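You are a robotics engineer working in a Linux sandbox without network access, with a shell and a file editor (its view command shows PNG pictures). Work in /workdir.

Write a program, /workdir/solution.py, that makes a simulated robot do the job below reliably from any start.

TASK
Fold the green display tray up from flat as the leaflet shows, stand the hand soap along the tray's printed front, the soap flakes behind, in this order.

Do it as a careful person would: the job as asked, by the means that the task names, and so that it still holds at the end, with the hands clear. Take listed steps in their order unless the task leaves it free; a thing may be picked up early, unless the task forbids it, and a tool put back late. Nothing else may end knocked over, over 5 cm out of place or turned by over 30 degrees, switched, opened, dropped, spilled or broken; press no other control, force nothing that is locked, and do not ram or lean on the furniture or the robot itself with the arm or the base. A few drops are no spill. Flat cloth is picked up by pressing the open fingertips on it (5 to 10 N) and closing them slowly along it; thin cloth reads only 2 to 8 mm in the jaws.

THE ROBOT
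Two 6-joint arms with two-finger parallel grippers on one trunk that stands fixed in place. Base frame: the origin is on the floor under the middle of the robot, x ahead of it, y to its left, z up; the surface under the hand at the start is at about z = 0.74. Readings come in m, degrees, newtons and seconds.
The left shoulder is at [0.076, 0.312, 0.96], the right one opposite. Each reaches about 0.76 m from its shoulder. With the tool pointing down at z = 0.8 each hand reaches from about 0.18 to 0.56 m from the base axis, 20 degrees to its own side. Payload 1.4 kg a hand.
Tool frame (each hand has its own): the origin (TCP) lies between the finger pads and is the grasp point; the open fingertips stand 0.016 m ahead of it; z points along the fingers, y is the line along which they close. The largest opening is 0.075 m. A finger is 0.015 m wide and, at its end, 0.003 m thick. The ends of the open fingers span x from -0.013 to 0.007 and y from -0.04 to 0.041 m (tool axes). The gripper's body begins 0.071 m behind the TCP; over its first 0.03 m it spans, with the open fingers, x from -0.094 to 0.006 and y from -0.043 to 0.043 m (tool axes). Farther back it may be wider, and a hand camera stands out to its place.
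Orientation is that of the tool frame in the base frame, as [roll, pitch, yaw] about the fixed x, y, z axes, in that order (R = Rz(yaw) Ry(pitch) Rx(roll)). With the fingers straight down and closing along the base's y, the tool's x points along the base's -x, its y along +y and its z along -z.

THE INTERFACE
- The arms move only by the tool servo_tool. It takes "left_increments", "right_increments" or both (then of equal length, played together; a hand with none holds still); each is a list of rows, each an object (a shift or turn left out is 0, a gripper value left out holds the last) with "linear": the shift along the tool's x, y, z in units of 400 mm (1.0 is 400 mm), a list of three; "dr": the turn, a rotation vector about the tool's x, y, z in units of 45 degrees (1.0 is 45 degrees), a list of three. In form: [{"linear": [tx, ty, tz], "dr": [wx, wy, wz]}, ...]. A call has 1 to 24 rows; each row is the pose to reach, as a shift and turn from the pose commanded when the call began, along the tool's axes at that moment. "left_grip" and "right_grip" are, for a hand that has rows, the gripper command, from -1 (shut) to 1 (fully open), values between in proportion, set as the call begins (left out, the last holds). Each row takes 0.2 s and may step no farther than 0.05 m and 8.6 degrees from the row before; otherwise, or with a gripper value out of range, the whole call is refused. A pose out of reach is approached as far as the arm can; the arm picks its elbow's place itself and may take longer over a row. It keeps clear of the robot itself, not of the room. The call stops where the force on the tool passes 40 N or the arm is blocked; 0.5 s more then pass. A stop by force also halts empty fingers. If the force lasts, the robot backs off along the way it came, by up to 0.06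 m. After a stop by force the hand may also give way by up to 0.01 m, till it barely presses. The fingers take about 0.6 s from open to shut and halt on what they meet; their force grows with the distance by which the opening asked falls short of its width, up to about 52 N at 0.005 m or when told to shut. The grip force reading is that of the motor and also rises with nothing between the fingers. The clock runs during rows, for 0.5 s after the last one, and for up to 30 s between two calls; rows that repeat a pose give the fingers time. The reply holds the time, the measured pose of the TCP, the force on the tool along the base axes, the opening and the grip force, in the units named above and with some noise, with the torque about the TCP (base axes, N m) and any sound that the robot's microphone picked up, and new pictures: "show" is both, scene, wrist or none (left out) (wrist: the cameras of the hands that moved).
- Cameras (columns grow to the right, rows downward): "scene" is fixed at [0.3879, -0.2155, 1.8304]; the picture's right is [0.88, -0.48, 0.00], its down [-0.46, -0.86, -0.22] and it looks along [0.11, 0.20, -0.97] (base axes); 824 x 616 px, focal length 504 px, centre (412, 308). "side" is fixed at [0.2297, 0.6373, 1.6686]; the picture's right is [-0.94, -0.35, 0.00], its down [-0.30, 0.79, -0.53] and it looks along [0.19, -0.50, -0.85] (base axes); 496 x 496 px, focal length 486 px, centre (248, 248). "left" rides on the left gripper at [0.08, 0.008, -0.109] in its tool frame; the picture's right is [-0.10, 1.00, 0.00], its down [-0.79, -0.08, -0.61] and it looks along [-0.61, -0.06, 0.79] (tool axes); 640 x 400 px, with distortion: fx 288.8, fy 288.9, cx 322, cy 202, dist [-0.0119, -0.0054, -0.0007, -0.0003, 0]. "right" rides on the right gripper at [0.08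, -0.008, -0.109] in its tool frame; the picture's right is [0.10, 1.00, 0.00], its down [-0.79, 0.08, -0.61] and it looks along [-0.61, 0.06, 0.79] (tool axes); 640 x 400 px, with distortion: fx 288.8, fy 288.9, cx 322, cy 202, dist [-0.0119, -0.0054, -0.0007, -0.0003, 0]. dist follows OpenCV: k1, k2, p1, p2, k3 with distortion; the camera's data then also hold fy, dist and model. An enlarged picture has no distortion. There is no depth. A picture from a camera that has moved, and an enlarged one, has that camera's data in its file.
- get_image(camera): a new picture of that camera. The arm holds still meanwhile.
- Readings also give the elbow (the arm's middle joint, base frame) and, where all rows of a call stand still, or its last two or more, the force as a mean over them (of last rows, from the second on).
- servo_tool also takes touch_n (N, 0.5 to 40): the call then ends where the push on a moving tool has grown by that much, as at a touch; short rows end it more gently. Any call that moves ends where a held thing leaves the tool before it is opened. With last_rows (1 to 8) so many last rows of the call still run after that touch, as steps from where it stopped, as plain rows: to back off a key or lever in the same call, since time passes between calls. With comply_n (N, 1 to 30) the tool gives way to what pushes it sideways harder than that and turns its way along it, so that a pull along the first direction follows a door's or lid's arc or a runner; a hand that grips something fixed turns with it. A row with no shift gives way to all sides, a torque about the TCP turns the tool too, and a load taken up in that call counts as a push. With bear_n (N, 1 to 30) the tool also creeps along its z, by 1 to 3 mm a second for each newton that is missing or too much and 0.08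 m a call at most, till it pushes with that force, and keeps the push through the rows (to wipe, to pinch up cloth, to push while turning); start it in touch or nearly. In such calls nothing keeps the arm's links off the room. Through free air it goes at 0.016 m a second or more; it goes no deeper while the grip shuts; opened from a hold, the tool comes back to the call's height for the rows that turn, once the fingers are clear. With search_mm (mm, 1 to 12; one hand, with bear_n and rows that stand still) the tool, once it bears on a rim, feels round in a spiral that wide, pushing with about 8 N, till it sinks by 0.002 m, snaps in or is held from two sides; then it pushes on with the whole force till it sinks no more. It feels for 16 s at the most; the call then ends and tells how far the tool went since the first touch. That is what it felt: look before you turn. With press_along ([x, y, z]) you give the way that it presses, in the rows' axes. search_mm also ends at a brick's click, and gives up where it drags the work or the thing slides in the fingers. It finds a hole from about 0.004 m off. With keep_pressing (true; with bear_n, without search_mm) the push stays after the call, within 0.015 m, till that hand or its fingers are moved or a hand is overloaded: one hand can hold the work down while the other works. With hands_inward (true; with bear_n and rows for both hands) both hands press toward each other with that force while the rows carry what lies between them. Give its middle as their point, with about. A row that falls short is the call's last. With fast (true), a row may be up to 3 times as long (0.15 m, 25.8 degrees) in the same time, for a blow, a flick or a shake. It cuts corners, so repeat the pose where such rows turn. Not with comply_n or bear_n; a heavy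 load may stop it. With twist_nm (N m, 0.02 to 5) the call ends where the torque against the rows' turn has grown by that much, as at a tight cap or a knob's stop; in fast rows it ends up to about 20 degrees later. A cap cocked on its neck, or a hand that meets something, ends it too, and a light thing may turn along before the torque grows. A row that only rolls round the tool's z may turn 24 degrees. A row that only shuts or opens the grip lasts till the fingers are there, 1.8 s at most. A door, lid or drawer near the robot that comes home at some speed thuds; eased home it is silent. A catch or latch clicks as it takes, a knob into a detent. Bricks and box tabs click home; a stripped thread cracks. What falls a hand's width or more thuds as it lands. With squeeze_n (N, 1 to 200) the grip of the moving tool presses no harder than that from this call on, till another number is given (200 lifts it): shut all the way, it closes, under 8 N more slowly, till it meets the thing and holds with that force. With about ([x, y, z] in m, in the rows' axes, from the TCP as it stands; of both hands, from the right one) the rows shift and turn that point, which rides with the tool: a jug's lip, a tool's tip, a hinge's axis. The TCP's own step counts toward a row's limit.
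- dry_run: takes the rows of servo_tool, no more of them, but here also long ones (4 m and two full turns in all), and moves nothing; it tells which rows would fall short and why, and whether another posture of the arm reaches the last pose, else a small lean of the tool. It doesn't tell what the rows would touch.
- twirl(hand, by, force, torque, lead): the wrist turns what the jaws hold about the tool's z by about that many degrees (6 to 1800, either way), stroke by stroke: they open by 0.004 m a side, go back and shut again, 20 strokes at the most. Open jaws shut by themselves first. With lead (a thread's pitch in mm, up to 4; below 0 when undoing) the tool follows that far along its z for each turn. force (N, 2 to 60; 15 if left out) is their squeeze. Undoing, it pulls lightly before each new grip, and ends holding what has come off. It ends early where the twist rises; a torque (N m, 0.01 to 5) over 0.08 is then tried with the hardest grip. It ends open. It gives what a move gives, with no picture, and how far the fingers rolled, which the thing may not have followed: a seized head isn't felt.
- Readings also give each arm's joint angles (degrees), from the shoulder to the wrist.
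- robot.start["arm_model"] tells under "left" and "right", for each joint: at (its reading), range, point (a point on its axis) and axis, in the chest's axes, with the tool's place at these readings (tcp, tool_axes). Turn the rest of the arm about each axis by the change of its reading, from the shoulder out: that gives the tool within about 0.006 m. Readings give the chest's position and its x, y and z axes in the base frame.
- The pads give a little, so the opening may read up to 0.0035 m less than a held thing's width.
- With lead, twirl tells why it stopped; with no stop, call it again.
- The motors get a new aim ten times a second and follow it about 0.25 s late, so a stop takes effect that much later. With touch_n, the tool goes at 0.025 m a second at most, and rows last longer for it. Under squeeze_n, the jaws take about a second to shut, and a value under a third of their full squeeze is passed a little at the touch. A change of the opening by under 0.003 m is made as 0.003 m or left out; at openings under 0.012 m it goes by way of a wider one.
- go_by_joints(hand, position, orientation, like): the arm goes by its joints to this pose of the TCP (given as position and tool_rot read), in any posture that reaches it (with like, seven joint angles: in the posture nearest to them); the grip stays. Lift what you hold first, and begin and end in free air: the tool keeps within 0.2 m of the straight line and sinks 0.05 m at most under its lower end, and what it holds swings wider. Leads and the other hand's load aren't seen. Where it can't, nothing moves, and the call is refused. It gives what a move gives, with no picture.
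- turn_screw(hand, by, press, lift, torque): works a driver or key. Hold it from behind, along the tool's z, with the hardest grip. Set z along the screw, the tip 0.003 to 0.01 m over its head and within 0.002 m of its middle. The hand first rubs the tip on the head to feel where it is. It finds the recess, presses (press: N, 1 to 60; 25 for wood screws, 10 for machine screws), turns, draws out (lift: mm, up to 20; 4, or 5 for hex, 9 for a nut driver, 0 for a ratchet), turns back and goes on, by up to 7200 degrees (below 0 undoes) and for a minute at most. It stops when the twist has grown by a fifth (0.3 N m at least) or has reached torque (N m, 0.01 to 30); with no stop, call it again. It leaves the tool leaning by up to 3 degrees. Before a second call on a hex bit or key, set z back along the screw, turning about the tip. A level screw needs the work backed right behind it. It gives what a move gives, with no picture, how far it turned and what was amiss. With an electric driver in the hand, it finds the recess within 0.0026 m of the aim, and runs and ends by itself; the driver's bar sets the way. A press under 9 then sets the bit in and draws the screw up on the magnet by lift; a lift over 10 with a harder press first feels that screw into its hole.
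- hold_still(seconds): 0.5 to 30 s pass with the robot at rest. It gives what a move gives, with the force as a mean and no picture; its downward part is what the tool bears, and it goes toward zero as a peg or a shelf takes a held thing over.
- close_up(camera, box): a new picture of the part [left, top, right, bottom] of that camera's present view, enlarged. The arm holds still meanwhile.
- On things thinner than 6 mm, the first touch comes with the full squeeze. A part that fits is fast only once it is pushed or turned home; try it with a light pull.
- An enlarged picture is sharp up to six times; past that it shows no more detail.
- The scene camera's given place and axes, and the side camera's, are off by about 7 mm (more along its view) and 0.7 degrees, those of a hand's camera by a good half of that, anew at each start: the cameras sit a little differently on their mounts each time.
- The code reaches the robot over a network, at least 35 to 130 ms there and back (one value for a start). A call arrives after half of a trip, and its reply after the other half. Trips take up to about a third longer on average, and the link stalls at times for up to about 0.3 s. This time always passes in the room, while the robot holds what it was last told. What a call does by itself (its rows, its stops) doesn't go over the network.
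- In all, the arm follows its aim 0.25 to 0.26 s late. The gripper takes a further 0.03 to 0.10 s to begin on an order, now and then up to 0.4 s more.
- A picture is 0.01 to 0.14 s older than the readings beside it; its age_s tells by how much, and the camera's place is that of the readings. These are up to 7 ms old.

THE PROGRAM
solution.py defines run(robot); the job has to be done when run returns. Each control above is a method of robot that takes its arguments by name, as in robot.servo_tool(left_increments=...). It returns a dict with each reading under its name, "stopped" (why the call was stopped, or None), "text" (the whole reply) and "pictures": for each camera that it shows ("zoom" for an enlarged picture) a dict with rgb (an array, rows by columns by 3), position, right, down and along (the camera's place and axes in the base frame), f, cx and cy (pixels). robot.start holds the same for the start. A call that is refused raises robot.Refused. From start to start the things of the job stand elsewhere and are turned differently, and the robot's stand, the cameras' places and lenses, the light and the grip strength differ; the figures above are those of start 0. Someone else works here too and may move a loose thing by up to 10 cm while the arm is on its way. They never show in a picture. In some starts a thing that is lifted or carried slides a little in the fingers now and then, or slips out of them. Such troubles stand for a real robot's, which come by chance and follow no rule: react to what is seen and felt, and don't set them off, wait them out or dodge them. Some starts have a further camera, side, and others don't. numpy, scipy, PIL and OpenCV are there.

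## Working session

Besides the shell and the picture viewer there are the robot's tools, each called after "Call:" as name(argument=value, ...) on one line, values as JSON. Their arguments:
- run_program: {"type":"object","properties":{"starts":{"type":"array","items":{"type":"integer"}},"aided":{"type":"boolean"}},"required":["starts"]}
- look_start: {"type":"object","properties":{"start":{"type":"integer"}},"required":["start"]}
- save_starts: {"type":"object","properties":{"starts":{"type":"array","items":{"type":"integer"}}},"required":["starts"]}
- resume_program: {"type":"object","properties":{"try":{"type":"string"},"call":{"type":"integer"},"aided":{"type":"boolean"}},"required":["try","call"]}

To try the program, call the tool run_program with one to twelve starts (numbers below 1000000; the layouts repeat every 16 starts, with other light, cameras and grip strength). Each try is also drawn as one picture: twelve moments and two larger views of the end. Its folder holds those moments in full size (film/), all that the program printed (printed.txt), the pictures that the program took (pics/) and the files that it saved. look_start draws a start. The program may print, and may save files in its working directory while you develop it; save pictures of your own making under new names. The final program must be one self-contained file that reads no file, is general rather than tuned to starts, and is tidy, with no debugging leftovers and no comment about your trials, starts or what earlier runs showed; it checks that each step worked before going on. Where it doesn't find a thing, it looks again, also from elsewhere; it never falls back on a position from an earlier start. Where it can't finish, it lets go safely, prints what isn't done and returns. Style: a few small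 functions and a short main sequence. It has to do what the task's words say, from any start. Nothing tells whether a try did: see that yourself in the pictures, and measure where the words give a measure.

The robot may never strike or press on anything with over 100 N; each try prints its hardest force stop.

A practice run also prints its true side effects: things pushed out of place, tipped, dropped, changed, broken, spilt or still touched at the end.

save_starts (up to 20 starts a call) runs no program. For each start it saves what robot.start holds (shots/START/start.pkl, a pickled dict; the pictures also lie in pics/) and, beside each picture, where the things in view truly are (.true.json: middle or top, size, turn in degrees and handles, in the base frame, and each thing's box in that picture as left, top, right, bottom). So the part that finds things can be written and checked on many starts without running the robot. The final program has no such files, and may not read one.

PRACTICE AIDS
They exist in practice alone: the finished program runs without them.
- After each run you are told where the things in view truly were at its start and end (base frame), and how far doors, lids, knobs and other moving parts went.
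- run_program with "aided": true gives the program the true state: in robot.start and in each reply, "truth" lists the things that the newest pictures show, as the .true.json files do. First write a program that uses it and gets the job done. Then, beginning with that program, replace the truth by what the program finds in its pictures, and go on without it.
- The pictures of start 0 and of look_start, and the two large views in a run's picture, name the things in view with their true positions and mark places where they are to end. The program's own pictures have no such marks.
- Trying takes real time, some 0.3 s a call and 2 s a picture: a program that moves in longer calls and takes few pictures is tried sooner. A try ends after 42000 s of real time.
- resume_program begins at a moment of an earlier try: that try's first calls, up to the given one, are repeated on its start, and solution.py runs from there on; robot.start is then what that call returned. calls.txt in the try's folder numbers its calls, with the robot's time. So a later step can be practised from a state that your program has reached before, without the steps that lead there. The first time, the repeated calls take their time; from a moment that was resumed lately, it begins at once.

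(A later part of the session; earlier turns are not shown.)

```bash
cd /workdir; ls; wc -l src/*.py dev/*.py; cat mk.sh; cat src/a_geom.py src/b_blank.py
```

```text
dev
mk.sh
pics
runs
shots
solution.py
src
start0
v
   78 src/a_geom.py
   79 src/b_blank.py
  177 src/c_vision.py
  170 src/d_arm.py
   36 src/e_tray.py
   76 src/f_fold.py
   22 dev/an1.py
   18 dev/an2.py
   24 dev/an3.py
   16 dev/an4.py
   21 dev/an5.py
   74 dev/dbg.py
   24 dev/e1.py
   35 dev/e2.py
   30 dev/e3.py
   19 dev/e4.py
   34 dev/e5.py
   47 dev/e6.py
   26 dev/geo.py
  134 dev/lib0.py
  152 dev/lib1.py
  178 dev/lib2.py
   14 dev/mont.py
   11 dev/off.py
   28 dev/t1.py
   20 dev/t2.py
   56 dev/t3.py
   28 dev/top.py
   11 dev/x1.py
   18 dev/x2.py
   22 dev/x3.py
   15 dev/x4.py
   25 dev/x5.py
   15 dev/x6.py
 1733 total
#!/bin/bash
cd /workdir; cat src/*.py dev/dbg.py "$@" > solution.py
"""Fold the display tray from its flat blank and stand the soap and the soap flakes in it."""
import itertools

import cv2
import numpy as np
from scipy.spatial.transform import Rotation

X, Y, Z = np.eye(3)
TABLE = 0.74
HANDS = ('left', 'right')
SIDE = {'left': 1, 'right': -1}


class Trouble(Exception):
    """A step that cannot be carried out."""


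# ---------------------------------------------------------------- geometry

def sind(deg):
    return np.sin(np.radians(deg))


def cosd(deg):
    return np.cos(np.radians(deg))


def wrap(deg, period=360):
    return (deg + period / 2) % period - period / 2


def unit(v):
    return np.asarray(v, float) / np.linalg.norm(v)


def rot(axis, deg):
    return cv2.Rodrigues(np.asarray(axis, float) * np.radians(deg))[0]


def rotvec(R):
    return Rotation.from_matrix(R).as_rotvec()


def pose(R=np.eye(3), p=(0, 0, 0)):
    T = np.eye(4)
    T[:3, :3], T[:3, 3] = R, p
    return T


def on_table(x, y, yaw):
    return pose(rot(Z, yaw), (x, y, TABLE))


def yaw_of(T):
    return np.degrees(np.arctan2(T[1, 0], T[0, 0]))


def inv(T):
    return pose(T[:3, :3].T, -T[:3, :3].T @ T[:3, 3])


def apply(T, points):
    return np.asarray(points, float) @ T[:3, :3].T + T[:3, 3]


def raised(T, dz):
    return pose(T[:3, :3], T[:3, 3] + dz * Z)


def blend(A, B, s):
    turn = cv2.Rodrigues(rotvec(A[:3, :3].T @ B[:3, :3]) * s)[0]
    return pose(A[:3, :3] @ turn, A[:3, 3] + (B[:3, 3] - A[:3, 3]) * s)


def apart(A, B):
    """Distance in metres and in degrees between two poses."""
    return np.array([np.linalg.norm(A[:3, 3] - B[:3, 3]),
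                     np.degrees(np.linalg.norm(rotvec(A[:3, :3].T @ B[:3, :3])))])


# ---------------------------------------------------------------- the blank
# Tray frame: origin on the table under the floor's middle, x across the tray, y along it.
# A flap is named by its kind and by the signs of the sides that it lies on.

CARD = 0.003
HALF_WIDTH, HALF_LENGTH, WALL = 0.0615, 0.1084, 0.052
EAR_HINGE, TOP_HINGE, INNER_HINGE, FLAP_END = 0.105, 0.1613, 0.1681, 0.2184
SIGNS = (1, -1)


def rectangle(x0, x1, y0, y1):
    return np.array([(x0, y0), (x1, y0), (x1, y1), (x0, y1)], float)


def blank_panels():
    """Each panel's parent, hinge point, hinge axis and outline, as they lie flat."""
    panels = {'floor': (None, None, None, rectangle(-HALF_WIDTH, HALF_WIDTH, -HALF_LENGTH, HALF_LENGTH))}
    ear = np.array([(112, 105), (109.7, 136), (96.3, 161.5), (67, 161.5), (64, 158), (64, 105)]) / 1000
    inner = np.array([(-0.0587, INNER_HINGE), (0.0587, INNER_HINGE), (0.0558, FLAP_END), (-0.0558, FLAP_END)])
    for s in SIGNS:
        panels['wall', s] = ('floor', s * HALF_WIDTH * X, -s * Y,
                             rectangle(HALF_WIDTH, HALF_WIDTH + WALL, -0.1054, 0.1054) * (s, 1))
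    for e in SIGNS:
        for s in SIGNS:
            panels['ear', s, e] = (('wall', s), e * EAR_HINGE * Y, e * X, ear * (s, e))
        panels['outer', e] = ('floor', e * HALF_LENGTH * Y, e * X,
                              rectangle(-0.0628, 0.0628, HALF_LENGTH, TOP_HINGE) * (1, e))
        panels['top', e] = (('outer', e), e * TOP_HINGE * Y, e * X,
                            rectangle(-0.0587, 0.0587, TOP_HINGE, INNER_HINGE) * (1, e))
        panels['inner', e] = (('top', e), e * INNER_HINGE * Y, e * X, inner * (1, e))
    return panels


PANELS = blank_panels()
FLAPS = list(PANELS)[1:]
SLOTS = [rectangle(0.0195, 0.045, 0.0992, 0.1037) * (s, e) for s in SIGNS for e in SIGNS]


def panel_poses(angles):
    """Where each panel's middle plane stands in the tray frame, given the hinge angles."""
    poses = {'floor': pose(p=CARD / 2 * Z)}
    for name in FLAPS:
        parent, point, axis, _ = PANELS[name]
        R = rot(axis, angles[name])
        poses[name] = poses[parent] @ pose(R, point - R @ point)
    return poses


def inside(outline, points):
    """Which of the plane points lie in a convex outline."""
    along = np.roll(outline, -1, 0) - outline
    d = points[:, None] - outline
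    cross = along[:, 0] * d[..., 1] - along[:, 1] * d[..., 0]
    return (cross >= 0).all(1) | (cross <= 0).all(1)


def rim(outline, spacing):
    """Points along an outline, and the outward direction at each."""
    points, outward = [], []
    for a, b in zip(outline, np.roll(outline, -1, 0)):
        n = max(1, round(np.linalg.norm(b - a) / spacing))
        out = unit([b[1] - a[1], a[0] - b[0], 0])
        out *= np.sign(out[:2] @ (a - outline.mean(0)))
        points += [np.r_[a + (b - a) * (k + 0.5) / n, 0] for k in range(n)]
        outward += [out] * n
    return np.array(points), np.array(outward)


def panel_rims():
    rims = {name: rim(panel[3], 0.004) for name, panel in PANELS.items()}
    holes = [rim(slot, 0.003) for slot in SLOTS]
    rims['floor'] = (np.vstack([rims['floor'][0]] + [points for points, _ in holes]),
                     np.vstack([rims['floor'][1]] + [-out for _, out in holes]))
    return rims


RIMS = panel_rims()
```

```bash
cd /workdir; cat src/d_arm.py src/f_fold.py
```

```text
# ---------------------------------------------------------------- the arms

DOWN = np.diag([-1.0, 1.0, -1.0])
OPEN, TIP = 0.075, 0.016
JOINTS = [0, 1, 3, 4, 5, 6]
STIFFNESS = np.radians([70, 70, 70, 10, 10, 10])    # N m for each degree that a joint trails its command
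SLACK = np.array([0.3, 1.15, 0.75, 0.7, 0.8, 0.8])  # degrees by which friction holds a joint back


def hand_parts(width):
    """Convex parts of the hand, as points in the tool frame: the two fingers and the body."""
    finger = np.array([(6, 0, 16), (6, 4, 16), (-9, 0, 16), (-9, 4, 16), (-22, 0, 0), (-22, 7, 0), (6, 27, -52),
                       (6, 0, -72), (6, 27, -72), (-60, 0, -45), (-94, 0, -58), (-94, 24, -72)]) / 1000
    body = np.array(list(itertools.product((-94, 12), (-45, 45), (-62, -105)))) / 1000
    return [(finger + width / 2 * Y) * (1, s, 1) for s in SIGNS] + [body]


class Arm:
    """One arm. Poses are true ones: `offset` holds what the joints' readings are off by, as last seen."""

    def __init__(self, robot, name):
        self.robot, self.name, self.side = robot, name, SIDE[name]
        model = robot.start['arm_model'][name]
        chest = pose(np.array(robot.start['chest axes']).T, robot.start['chest position'])
        self.zero, self.limits = np.array(model['at'])[JOINTS], np.array(model['range'])[JOINTS]
        self.points = apply(chest, np.array(model['point'])[JOINTS])
        self.axes = np.array([unit(a) for a in np.array(model['axis'])[JOINTS] @ chest[:3, :3].T])
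        U, _, Vt = np.linalg.svd(np.array(model['tool_axes']).T)
        self.tool = chest @ pose(U @ Vt, model['tcp'])
        self.offset, self.slack = np.zeros(6), np.array([SLACK, SLACK])
        self.read(robot.start)
        self.mount = inv(self.chain(self.reading)[0]) @ Picture(robot.start['pictures'][name]).T
        self.forget_command()

    # kinematics

    def chain(self, q):
        """The tool's pose and the joints' points and axes at these joint angles."""
        T, points, axes = np.eye(4), [], []
        for point, axis, turn in zip(self.points, self.axes, q - self.zero):
            points.append(T[:3, :3] @ point + T[:3, 3])
            axes.append(T[:3, :3] @ axis)
            R = rot(axis, turn)
            T = T @ pose(R, point - R @ point)
        return T @ self.tool, np.array(points), np.array(axes)

    def solve(self, T, q, rounds=40, margin=1.0):
        """Joint angles near q for a tool pose, and the distance by which they miss it."""
        for _ in range(rounds):
            at, points, axes = self.chain(q)
            error = np.r_[T[:3, 3] - at[:3, 3], 0.2 * cv2.Rodrigues(T[:3, :3] @ at[:3, :3].T)[0].ravel()]
            if np.linalg.norm(error) < 5e-5:
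                break
            J = np.r_[np.cross(axes, at[:3, 3] - points).T, 0.2 * axes.T]
            step = np.degrees(J.T @ np.linalg.solve(J @ J.T + 1e-4 * np.eye(6), error))
            q = np.clip(q + step * min(1, 25 / np.abs(step).max()),
                        self.limits[:, 0] + margin, self.limits[:, 1] - margin)
        return q, np.linalg.norm(error)

    @property
    def q(self):
        return self.reading + self.offset

    @property
    def T(self):
        return self.chain(self.q)[0]

    @property
    def target(self):
        return self.chain(self.aim + self.offset)[0]

    # commands

    def read(self, reply):
        turn = Rotation.from_euler('xyz', reply[self.name + '_tool_rot'], degrees=True).as_matrix()
        angles = np.array(reply[self.name + '_joint angles'])[JOINTS]
        self.reading = self.solve(pose(turn, reply[self.name + '_position']), angles, margin=-3)[0]
        self.width = reply[self.name + '_grip_width']
        self.force = np.array(reply[self.name + '_contact_force'])
        self.reply = reply

    def forget_command(self):
        self.aim, self.commanded = self.reading, self.chain(self.reading)[0]
        self.heading, self.push = np.zeros(6), np.zeros(3)
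        self.in_step = False

    def get_in_step(self):
        """In free air, give the arm a known commanded pose, which the rows are relative to."""
        T = self.chain(self.reading)[0]
        self.read(self.robot.go_by_joints(
            hand=self.name, position=T[:3, 3].tolist(), like=np.insert(self.reading, 2, 0).tolist(),
            orientation=Rotation.from_matrix(T[:3, :3]).as_euler('xyz', degrees=True).tolist()))
        self.forget_command()
        self.commanded, self.in_step = T, True

    def command(self, q, push):
        """The pose to command so that the soft arm comes to joint angles q and pushes with this force."""
        aim = q - self.offset
        self.heading = np.clip(self.heading + (aim - self.aim) / 0.1, -1, 1)
        self.aim, self.push = aim, push
        T, points, axes = self.chain(aim)
        torque = np.cross(axes, apply(T, TIP * Z) - points) @ push
        lead = aim + np.where(self.heading > 0, *self.slack) * self.heading + torque / STIFFNESS
        return self.chain(np.clip(lead, self.limits[:, 0] + 0.3, self.limits[:, 1] - 0.3))[0]

    def play(self, steps, hold=1, grip=None, **options):
        """Run through (joint angles, push) steps; tells whether the arm got to the end."""
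        rows = [self.commanded]
        for T in [self.command(q, push) for q, push in steps]:
            n = int(np.ceil((apart(rows[-1], T) / (0.048, 8.3)).max() + 1e-9))
            rows += [blend(rows[-1], T, (k + 1) / n) for k in range(n)]
        rows = rows[1:] + rows[-1:] * hold
        if grip is not None:
            options[self.name + '_grip'] = float(np.clip(2 * grip / OPEN - 1, -1, 1))
        for k in range(0, len(rows), 24):
            shifts = [inv(self.commanded) @ T for T in rows[k:k + 24]]
            options[self.name + '_increments'] = [
                {'linear': (D[:3, 3] / 0.4).tolist(), 'dr': (np.degrees(rotvec(D[:3, :3])) / 45).tolist()}
                for D in shifts]
            self.read(self.robot.servo_tool(**options))
            if self.reply['stopped'] or 'out of reach' in self.reply['text']:
                note('stop', self.name, self.reply['stopped'], [l[60:200] for l in self.reply['text'].split('\n') if 'out of reach' in l])
                self.forget_command()
                return False
            self.commanded = rows[k:k + 24][-1]
        return True

    def glide(self, *stops, push=None, pace=(0.02, 6), **options):
        """Move the tool in straight lines through poses, or (pose, push) pairs; with none, stay in place."""
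        q, T0, push0, steps = self.aim + self.offset, self.target, self.push, []
        for stop in stops or [self.target]:
            T, push1 = stop if isinstance(stop, tuple) else (stop, push0 if push is None else push)
            push1 = np.zeros(3) + push1
            n = int(np.ceil(max((apart(T0, T) / pace).max(), np.linalg.norm(push1 - push0) / 6, 0.1) - 1e-6))
            for k in range(1, n + 1):
                q, miss = self.solve(blend(T0, T, k / n), q)
                if miss > 0.004:
                    raise Trouble(f'the {self.name} arm cannot reach that far')
                steps.append((q, push0 + (push1 - push0) * k / n))
            T0, push0 = T, push1
        return self.play(steps, **options)

    def swing(self, q, **options):
        """Move by the joints."""
        start = self.aim + self.offset
        n = 1 + int(np.abs(q - start).max() / 6)
        return self.play([(start + (q - start) * k / n, np.zeros(3)) for k in range(1, n + 1)], **options)

    def settle(self, T=None, within=0.001):
        """Take out what the tool, in free air, stands off its target by."""
        if T is not None:
            self.glide(T)
        for _ in range(3):
            lag = self.aim - self.reading
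            self.slack += 0.6 * np.clip(lag, -0.6, 0.6) * np.array([1, -1])[:, None] * [self.heading > 0.9, self.heading < -0.9]
            self.slack = np.clip(self.slack, 0.3 * SLACK, 1.8 * SLACK)
            if np.linalg.norm(apply(self.T, TIP * Z) - apply(self.target, TIP * Z)) < within:
                break
            self.heading = np.where(np.abs(lag) > 0.2 * SLACK, np.sign(lag), self.heading)
            self.glide(hold=0)

    # its camera

    def picture(self):
        picture = Picture(self.robot.get_image(camera=self.name)['pictures'][self.name])
        for part in hand_parts(self.width):
            picture.block(apply(inv(self.mount), part))
        return picture


# ---------------------------------------------------------------- folding

def pointing(tip, facing, lean=(0, 0, 0), finger=0.0):
    """The tool pointing down at `tip` with its camera toward `facing`, its top leaning by a vector of degrees.

    `finger` is the tool y of the point between the fingertips that comes to lie at `tip`.
    """
    R = rot(np.cross(Z, lean), 1) @ np.c_[facing, np.cross(facing, Z), -Z]
    return pose(R, tip - R @ (0, finger, TIP))


def astride(hinge, way, x, z, lean=0.0, finger=0.0, pitch=0.0):
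    """The tool closing across a hinge (x outward), leaning inward and pitched toward its camera."""
    R = rot(Y, -lean) @ rot(X, -way * pitch) @ np.c_[way * Y, way * X, -Z]
    return hinge @ pose(R, (x, 0, z) - R @ (0, way * finger, TIP))


def stroke(arm, hinge, way, span, top, show=lambda tag: None):
    """Pin the card with one fingertip, catch the flap's edge with the other and rock the hand to bend the crease."""
    inset = OPEN - span - 0.007

    def at(lean, width=OPEN, lift=0.0):
        return astride(hinge, way, -inset, lift, lean, -width / 2)

    arm.settle(at(-2, lift=0.012), 0.002)
    arm.glide(at(-2), (at(-2), -17 * Z), pace=(0.004, 6))
    arm.glide(at(-2, span + inset), hold=5, grip=0.04, squeeze_n=10); show('sq')
    arm.glide(at(top, arm.width - 0.002), pace=(0.02, 2.5)); show('top')
    arm.glide(at(8), push=-14 * Z, pace=(0.02, 4), grip=OPEN, squeeze_n=200)
    arm.glide((at(-2), -3 * Z), (at(-2, lift=0.012), 0))


def pinch_up(arm, hinge, way, span, angle, show=lambda tag: None):
    """Shut the fingers on a flap that has begun to rise, which stands it up between them."""
    depth = span * sind(angle)
    start = astride(hinge, way, span * cosd(angle) + CARD / 2 - min(span * cosd(angle), 0.05) / 2, 0)
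    arm.settle(raised(start, 0.012), 0.002)
    arm.glide(start, (start, -5 * Z), pace=(0.004, 6)); show('down')
    arm.glide(hold=3, grip=0, squeeze_n=45); show('sq')
    for share in (0.6, 1):
        if arm.width > 2 * CARD:
            arm.glide(astride(hinge, way, 0.02, share * (span - depth)), push=-3 * Z, pace=(0.004, 6)); show('rise')


def let_go(arm, height=0.04):
    arm.glide(arm.T, push=0, grip=OPEN, squeeze_n=200, hold=2)
    arm.glide(raised(arm.target, height))


def roll_over(arm, hinge, way, lean, pitch, show=lambda tag: None):
    """Take a half-raised wall deep between the fingers and roll it inward past upright."""
    start = astride(hinge, way, 0.012, 0.016, pitch=pitch)
    arm.settle(raised(start, 0.045), 0.003)
    arm.glide(start)
    arm.glide(hold=4, grip=0, squeeze_n=45); show('sq')
    x, _, radius = apply(inv(hinge) @ arm.T, TIP * Z)

    def at(lean):
        return astride(hinge, way, 0.01 - radius * sind(lean), radius * cosd(lean), lean, pitch=pitch)

    arm.glide(at(0), push=-9 * Z); show('up')
    arm.glide(*map(at, np.linspace(0, lean, 6)), pace=(0.01, 4), hold=2); show('roll')
    arm.glide(*map(at, np.linspace(lean, -12, 6)), push=-3 * Z); show('back')


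def pin(arm, T, width=OPEN, force=20):
    arm.glide(raised(T, 0.015), grip=width)
    arm.settle(within=0.002)
    arm.glide(T, (T, -force * Z), pace=(0.005, 6))


def unpin(arm, height=0.1):
    T = arm.target
    arm.glide((T, 0), (raised(T, height), 0))
```

```bash
cd /workdir; cat src/c_vision.py src/e_tray.py dev/dbg.py dev/x6.py dev/off.py
```

```text
# ---------------------------------------------------------------- pictures

class Picture:
    """A picture with its lens, its camera's given pose and its colours balanced to grey."""

    def __init__(self, data):
        U, _, Vt = np.linalg.svd(np.c_[data['right'], data['down'], data['along']])
        self.T = pose(U @ Vt, data['position'])
        self.f = np.array([data['f'], data.get('fy', data['f'])])
        self.centre = np.array([data['cx'], data['cy']]) - 0.5
        self.dist = np.array(data.get('dist', np.zeros(5)), float)
        rgb = np.asarray(data['rgb'], np.float32)
        few = rgb[::4, ::4].reshape(-1, 3)
        grey = few[(np.ptp(few, axis=1) < 0.3 * few.max(1)) & (few.max(1) > 60)]
        neutral = np.median(grey, 0) if len(grey) > 100 else np.ones(3, np.float32)
        self.rgb = cv2.GaussianBlur(rgb * (neutral.mean() / neutral), (0, 0), 0.7)
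        r, g, b = cv2.split(self.rgb)
        self.tint = g - (r + b) / 2
        self.green = (g - np.maximum(r, b)) / (g + 8)
        self.blocked = np.zeros(g.shape, np.float32)

    def project(self, points):
        """Pixels of points given in the camera's frame."""
        xy = points[..., :2] / np.maximum(points[..., 2:], 0.005)
        x, y = np.clip(xy[..., 0], -2, 2), np.clip(xy[..., 1], -2, 2)
        r2 = np.minimum(x * x + y * y, 2.5)
        k1, k2, p1, p2, k3 = self.dist
        tangential = np.stack([2 * p1 * x * y + p2 * (r2 + 2 * x * x), p1 * (r2 + 2 * y * y) + 2 * p2 * x * y], -1)
        return (xy * (1 + r2 * (k1 + r2 * (k2 + r2 * k3)))[..., None] + tangential) * self.f + self.centre

    def rays(self, pixels):
        """Directions in the camera's frame that the pixels look along."""
        rays = np.c_[(pixels - self.centre) / self.f, np.ones(len(pixels))]
        for _ in range(3):
            rays[:, :2] -= (self.project(rays) - pixels) / self.f
        return rays

    def block(self, points):
        """Mark the convex hull of these points (camera's frame) as hidden."""
        hull = cv2.convexHull(np.clip(self.project(points), -4000, 4000).astype(np.int32))
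        cv2.fillConvexPoly(self.blocked, hull, 1)


def sample(image, pixels, border=0.0):
    pixels = np.atleast_3d(pixels).astype(np.float32)
    return cv2.remap(image, pixels[..., 0], pixels[..., 1], cv2.INTER_LINEAR, borderValue=(border,) * 3)


def find_steps(picture, level, is_in, pixels, normals, reach):
    """How far along each normal `level` steps down from a region where `is_in` holds; NaN where it doesn't."""
    offsets = np.arange(-reach - 3, reach + 3.1, 0.5)
    lines = pixels[:, None] + normals[:, None] * offsets[:, None]
    level, is_in = sample(level, lines), sample(is_in.astype(np.float32), lines)
    hidden = sample(picture.blocked, lines, 1.0) > 0.01
    drop = level[:, 3:-9] + level[:, 4:-8] - level[:, 8:-4] - level[:, 9:-3]
    valid = (is_in[:, :-12] > 0.9) & (np.minimum(is_in[:, 10:-2], is_in[:, 12:]) < 0.1)
    valid &= ~(hidden[:, :-12] | hidden[:, 6:-6] | hidden[:, 12:])
    offsets = offsets[6:-6]
    score = np.where(valid, drop, 0) * (1 - 0.5 * np.abs(offsets) / reach)
    best = np.clip(score.argmax(1), 2, len(offsets) - 3)
    near = best[:, None] + np.arange(-2, 3)
    weight = np.maximum(np.take_along_axis(drop, near, 1), 1e-6) ** 2
    found = (weight * offsets[near]).sum(1) / weight.sum(1)
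    return np.where((score.max(1) > 0) & ~hidden[:, hidden.shape[1] // 2], found, np.nan), hidden[:, hidden.shape[1] // 2]


def fit_edges(measure, start, spread, reaches):
    """Least-squares fit of parameters to edges seen in pictures, coarse to fine.

    measure(x, reach) gives the function from parameters to pixel errors, and the number of edge points
    that should be in view. Returns the parameters, their standard errors and the share of points matched.
    """
    x, step = np.array(start, float), np.diag(spread) * 1e-3
    for reach in reaches:
        errors, expected = measure(x, reach)
        for _ in range(4):
            r = errors(x)
            J = np.stack([errors(x + d) - r for d in step], 1) * 1e3
            scale = max(0.8, reach / 3)
            w = 1 / (1 + (r / scale) ** 2) ** 2 / (1.5 + scale / 4) ** 2
            H = J.T @ (J * w[:, None]) + np.eye(len(x))
            x -= spread * np.linalg.solve(H, J.T @ (w * r) + (x - start) / spread)
    matched = (np.abs(errors(x)) < 1.5).sum()
    return x, spread * np.sqrt(np.diag(np.linalg.inv(H))), matched / max(expected, 60)


def tray_outline(picture, T, angles):
    """Rim points of the green faces that show against something else, with the tray at T in the camera's frame."""
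    poses = {name: T @ P for name, P in panel_poses(angles).items()}
    faces = {name: -np.sign(P[:3, 2] @ P[:3, 3]) * CARD / 2 * Z for name, P in poses.items()}
    owner = np.concatenate([[k] * len(RIMS[name][0]) for k, name in enumerate(PANELS)])
    flat = np.vstack([RIMS[name][0] + faces[name] for name in PANELS])
    points = np.vstack([apply(poses[name], RIMS[name][0] + faces[name]) for name in PANELS])
    outward = np.vstack([RIMS[name][1] @ poses[name][:3, :3].T for name in PANELS])
    tangent = np.vstack([np.cross(Z, RIMS[name][1]) @ poses[name][:3, :3].T for name in PANELS])
    pixels = picture.project(points)
    normals = (picture.project(points + 1e-4 * tangent) - pixels)[:, ::-1] * (1, -1)
    normals /= np.linalg.norm(normals, axis=1, keepdims=True) + 1e-12
    normals *= np.sign(((picture.project(points + 1e-4 * outward) - pixels) * normals).sum(1))[:, None]

    def on_green(pixels):
        rays, hit = picture.rays(pixels), np.zeros(len(pixels), bool)
        for name, P in poses.items():
            eye, rays_here = inv(P)[:3, 3], rays @ P[:3, :3]
            depth = (faces[name][2] - eye[2]) / (rays_here[:, 2] + 1e-12)
            at = eye[:2] + depth[:, None] * rays_here[:, :2]
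            on = inside(PANELS[name][3], at) & (depth > 0)
            for slot in SLOTS if name == 'floor' else ():
                on &= ~inside(slot, at)
            hit |= on
        return hit

    height, width = picture.green.shape
    keep = (points[:, 2] > 0.03) & (pixels > 0).all(1) & (pixels < (width, height)).all(1)
    keep[keep] = (~on_green(pixels[keep] + 1.0 * normals[keep]) & ~on_green(pixels[keep] + 3 * normals[keep])
                  & on_green(pixels[keep] - 3 * normals[keep])) if keep.any() else False
    return owner[keep], flat[keep], pixels[keep], normals[keep]


def fit_tray(picture, model, start, spread, reaches):
    """Fit the blank to a picture; model(x) gives the tray's pose in the camera's frame and its hinge angles."""
    def measure(x, reach):
        owner, flat, pixels, normals = tray_outline(picture, *model(x))
        if not len(owner):
            return lambda x: np.zeros(0), 0
        found, hidden = find_steps(picture, picture.tint, picture.green > 0.11, pixels, normals, reach)
        ok = np.isfinite(found)
        owner, flat, normals, seen = owner[ok], flat[ok], normals[ok], (pixels + normals * found[:, None])[ok]

        def errors(x):
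            T, angles = model(x)
            P = (T @ np.array(list(panel_poses(angles).values())))[owner]
            points = np.einsum('nij,nj->ni', P[:, :3, :3], flat) + P[:, :3, 3]
            return ((picture.project(points) - seen) * normals).sum(1)
        return errors, (~hidden).sum()
    return fit_edges(measure, start, spread, reaches)


# One finger's outline as its camera sees it: tool x, distance beyond the pad, tool z; and points per stretch.
FINGER = np.array([(5, 22.8, -46), (5, 8.3, -11.4), (5, 3.5, 15.7), (5, 0.6, 15.7),
                   (-7.5, 0.9, 16), (-21.1, 0.9, 0), (-33.8, 0.9, -20)]) / 1000
FINGER_POINTS = (14, 12, 3, 3, 6, 10)


def nudged(T, x):
    """A pose shifted by x[:3] and turned in place by x[3:6] degrees."""
    return pose(cv2.Rodrigues(np.radians(x[3:6]))[0] @ T[:3, :3], T[:3, 3] + x[:3])


def fit_mount(picture, mount, width):
    """The camera's true place on the hand, from where the fingers show, and the share of them matched."""
    points, along = [], []
    for s in SIGNS:
        corners = (FINGER + width / 2 * Y) * (1, s, 1)
        for a, b, n in zip(corners, corners[1:], FINGER_POINTS):
            points += [a + (b - a) * (k + 0.5) / n for k in range(n)]
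            along += [s * unit(b - a)] * n
    points, along = np.array(points), np.array(along)
    bright = picture.rgb[..., 1]
    on_fingers = [(0.005, s * (width / 2 + 0.008), z) for s in SIGNS for z in (-0.03, -0.04, -0.05)]
    dark = bright < 1.3 * np.median(sample(bright, picture.project(apply(inv(mount), on_fingers))[:, None])) + 8

    def pixels_at(x, shift=0):
        return picture.project(apply(inv(nudged(mount, x)), points + shift))

    def measure(x, reach):
        pixels = pixels_at(x)
        normals = (pixels_at(x, 1e-4 * along) - pixels)[:, ::-1] * (-1, 1)
        normals /= np.linalg.norm(normals, axis=1, keepdims=True)
        found, _ = find_steps(picture, -bright, dark, pixels, normals, reach)
        seen = pixels + normals * found[:, None]
        return (lambda x: ((pixels_at(x) - seen) * normals).sum(1)[np.isfinite(found)]), len(points)

    x, _, share = fit_edges(measure, np.zeros(6), np.repeat([0.004, 0.4], 3), (30, 20, 10, 5, 3))
    return nudged(mount, x), share


# ---------------------------------------------------------------- keeping track of the tray

JOINT_SPREAD = np.array([0.4, 0.5, 0.6, 1.5, 1.5, 1.5])


class Tray:
    """Where the tray is believed to stand (x, y, yaw), and its hinge angles."""

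    def __init__(self, place):
        self.place = np.array(place, float)
        self.angles = dict.fromkeys(FLAPS, 0.0)

    @property
    def T(self):
        return on_table(*self.place)

    def fit(self, arm, picture, loose, moved):
        """Fit the joints' offsets, the tray's place and the loose hinges (name: spread) to a hand's picture."""
        def model(x):
            camera = arm.chain(arm.reading + x[:6])[0] @ arm.mount
            return inv(camera) @ on_table(*x[6:9]), {**self.angles, **dict(zip(loose, x[9:]))}

        start = np.r_[arm.offset, self.place, [self.angles[name] for name in loose]]
        spread = np.r_[JOINT_SPREAD, moved, moved, 250 * moved, list(loose.values())]
        return fit_tray(picture, model, start, spread, (40, 25, 15, 8, 4, 3))

    def look(self, arm, loose={}, moved=0.005):
        x, error, share = self.fit(arm, arm.picture(), loose, moved)
        note('look', arm.name[0], 'dq', x[:6].round(1), 'tray', (x[6:8] * 1000).round(1), x[8].round(1), x[9:].round(1), error[9:].round(1), '%.2f' % share)
        if share < 0.5:
            return False
        arm.offset, self.place = x[:6], x[6:9]
        self.angles.update(zip(loose, x[9:]))
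        return True


np.set_printoptions(precision=4, suppress=True, linewidth=200)
def note(*a): print(*a)
def tr(r):
    t=r['truth']; return t['things'] if isinstance(t,dict) else t
def truth(robot): return tr(robot.get_image(camera='scene'))
def true_place(t):
    x=[x for x in t if x['name']=='green display tray'][0]
    return [*x['centre'][:2],(x['yaw']+180)%180-90]
def angles(t,tag=''):
    s=[]; head=''
    for x in t:
        if 'now' in x:
            n=''.join(w[0] for w in x['name'].split()[3:]).upper()
            if abs(x['now'])>=0.5: s.append(n+'=%.0f'%x['now'])
        elif x['name']=='green display tray': head=str(x['centre'][:2])+' %s'%(x['yaw'])+(' tilt %s'%x['tilt'] if x['tilt'] else '')
    print(tag,head,' '.join(sorted(s)))
def boot(robot):
    arms={h:Arm(robot,h) for h in HANDS}
    for h,a in arms.items():
        a.get_in_step()
        a.swing(a.solve(pose(DOWN,[0.33,0.3*a.side,0.97]),a.q,100)[0])
        a.mount,sh=fit_mount(Picture(robot.get_image(camera=h)['pictures'][h]),a.mount,a.width); print('mount',a.mount[:3,3],sh)
    return arms
def go(a,T,**k):
    q,e=a.solve(T,a.q,200)
    if e>1e-3: print('IK',e)
    return a.swing(q,**k)
import pickle,os
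class Counted:
    def __init__(s,robot,n=0): s.__dict__.update(r=robot,n=n,start=robot.start,Refused=robot.Refused)
    def __getattr__(s,name):
        f=getattr(s.r,name)
        def call(**k):
            s.n+=1; return f(**k)
        return call
def checkpoint(robot,tag,arms,tray):
    st=dict(n=robot.n,arms={h:{k:v for k,v in a.__dict__.items() if k not in('robot','reply')} for h,a in arms.items()},tray=tray.__dict__)
    pickle.dump(st,open(tag+'.pkl','wb')); print('CHECKPOINT',tag,robot.n)
def restore(robot,path):
    st=pickle.load(open('/workdir/runs/'+path+'.pkl','rb')); robot=Counted(robot,st['n']); arms={}
    for h,d in st['arms'].items():
        a=arms[h]=Arm.__new__(Arm); a.__dict__.update(d); a.robot=robot
    tray=Tray.__new__(Tray); tray.__dict__.update(st['tray'])
    return robot,arms,tray
def flapname(n,front):
    """front: the sign of the front wall in my frame; seen from the front, left is +y when front=-1"""
    w=n.split()[3:]; s={'front':front,'back':-front}; e={'left':-front,'right':front}
    if w[0] in s: return ('wall',s[w[0]])
    if w[-1]=='ear': return ('ear',s[w[1]],e[w[0]])
    return ({'outer':'outer','wall':'top','inner':'inner'}[w[1]],e[w[0]])
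def cheat(robot,tray,tag='',cams=('scene',)):
    t=[x for c in cams for x in tr(robot.get_image(camera=c))]
    t=list({x['name']:x for x in t}.values())
    for x in t:
        if x['name']=='green display tray':
            y=x['yaw']+90; front=-1 if abs(wrap(y-tray.place[2]))<90 else 1
            tray.place=np.array([*x['centre'][:2],tray.place[2]+wrap(y-tray.place[2],180)]); tray.front=front
    for x in t:
        if 'now' in x: tray.angles[flapname(x['name'],tray.front)]=x['now']
    angles(t,tag)
def calibrate(robot,arms,tray):
    for h,a in arms.items():
        c=a.side
        for R,p in ((DOWN,(0,0.08*c,0.2)),(np.c_[c*Y,c*X,-Z],(0.05,0.05*c,0.12)),(np.c_[c*Y,c*X,-Z],(-0.05,0.1*c,0.1)),(DOWN,(0.03,0.12*c,0.1))):
            go(a,tray.T@pose(R,p)); tray.look(a,moved=0.0001)
        a.glide(raised(a.target,0.1)); home(a)
def home(a): go(a,pose(DOWN,[0.33,0.3*a.side,0.97]))
def shower(robot,a,H,way,tray):
    def show(tag):
        T=inv(H)@a.T; p=apply(T,[0,way*a.width/2,0.016]); q=apply(T,[0,-way*a.width/2,0.016])
        cheat(robot,tray,'  %s out %.0f,%.0f in %.0f,%.0f phi %.1f pitch %.1f w %.1f g %.1f F%s'%(tag,p[0]*1000,p[2]*1000,q[0]*1000,q[2]*1000,np.degrees(np.arcsin(T[0,2])),np.degrees(np.arcsin(T[1,2])),a.width*1000,a.reply[a.name+'_gripper_force'],a.force.round(0)))
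    return show
def run(robot):
    robot,arms,tray=restore(robot,'030_start9/cal')
    for h,s,top,pitch in (('right',-1,42,25),('left',1,50,0)):
        a=arms[h]; c=a.side; way=c*s; name=('wall',s)
        def hinge(u=0.055): return tray.T@pose(np.c_[s*X,s*Y,Z],(s*HALF_WIDTH,u*c,CARD))
        go(a,astride(hinge(),way,0.02,0.12))
        for k in range(6):
            th=tray.angles[name]
            if th>62: break
            print('step',k); show=shower(robot,a,hinge(),way,tray)
            if th<12: stroke(a,hinge(),way,WALL,16 if th<3 else 25,show)
            elif th<38: pinch_up(a,hinge(),way,WALL,th,show); let_go(a)
            else: roll_over(a,hinge(),way,top,pitch,show); let_go(a)
            cheat(robot,tray,'',('scene',h))
        a.glide(raised(a.target,0.1)); home(a); cheat(robot,tray,'',('scene','side')); checkpoint(robot,'wall'+h,arms,tray)
import pickle,json,sys,time,glob,os
for f in sorted(glob.glob('/workdir/src/*.py')): exec(open(f).read())
exec(open('/workdir/dev/dbg.py').read())
class Fake:
    def __init__(s,n): s.start=pickle.load(open(f'/workdir/shots/{n}/start.pkl','rb'))
def offarms(n=9):
    r=Fake(n); arms={h:Arm(r,h) for h in HANDS}
    for a in arms.values(): a.reading=a.aim=a.solve(pose(DOWN,[0.33,0.3*a.side,0.97]),a.q,100)[0]
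    return arms
def load(path):
    d=json.load(open(path[:-4]+'.json')); d['rgb']=cv2.imread(path)[:,:,::-1]; return Picture(d)
```

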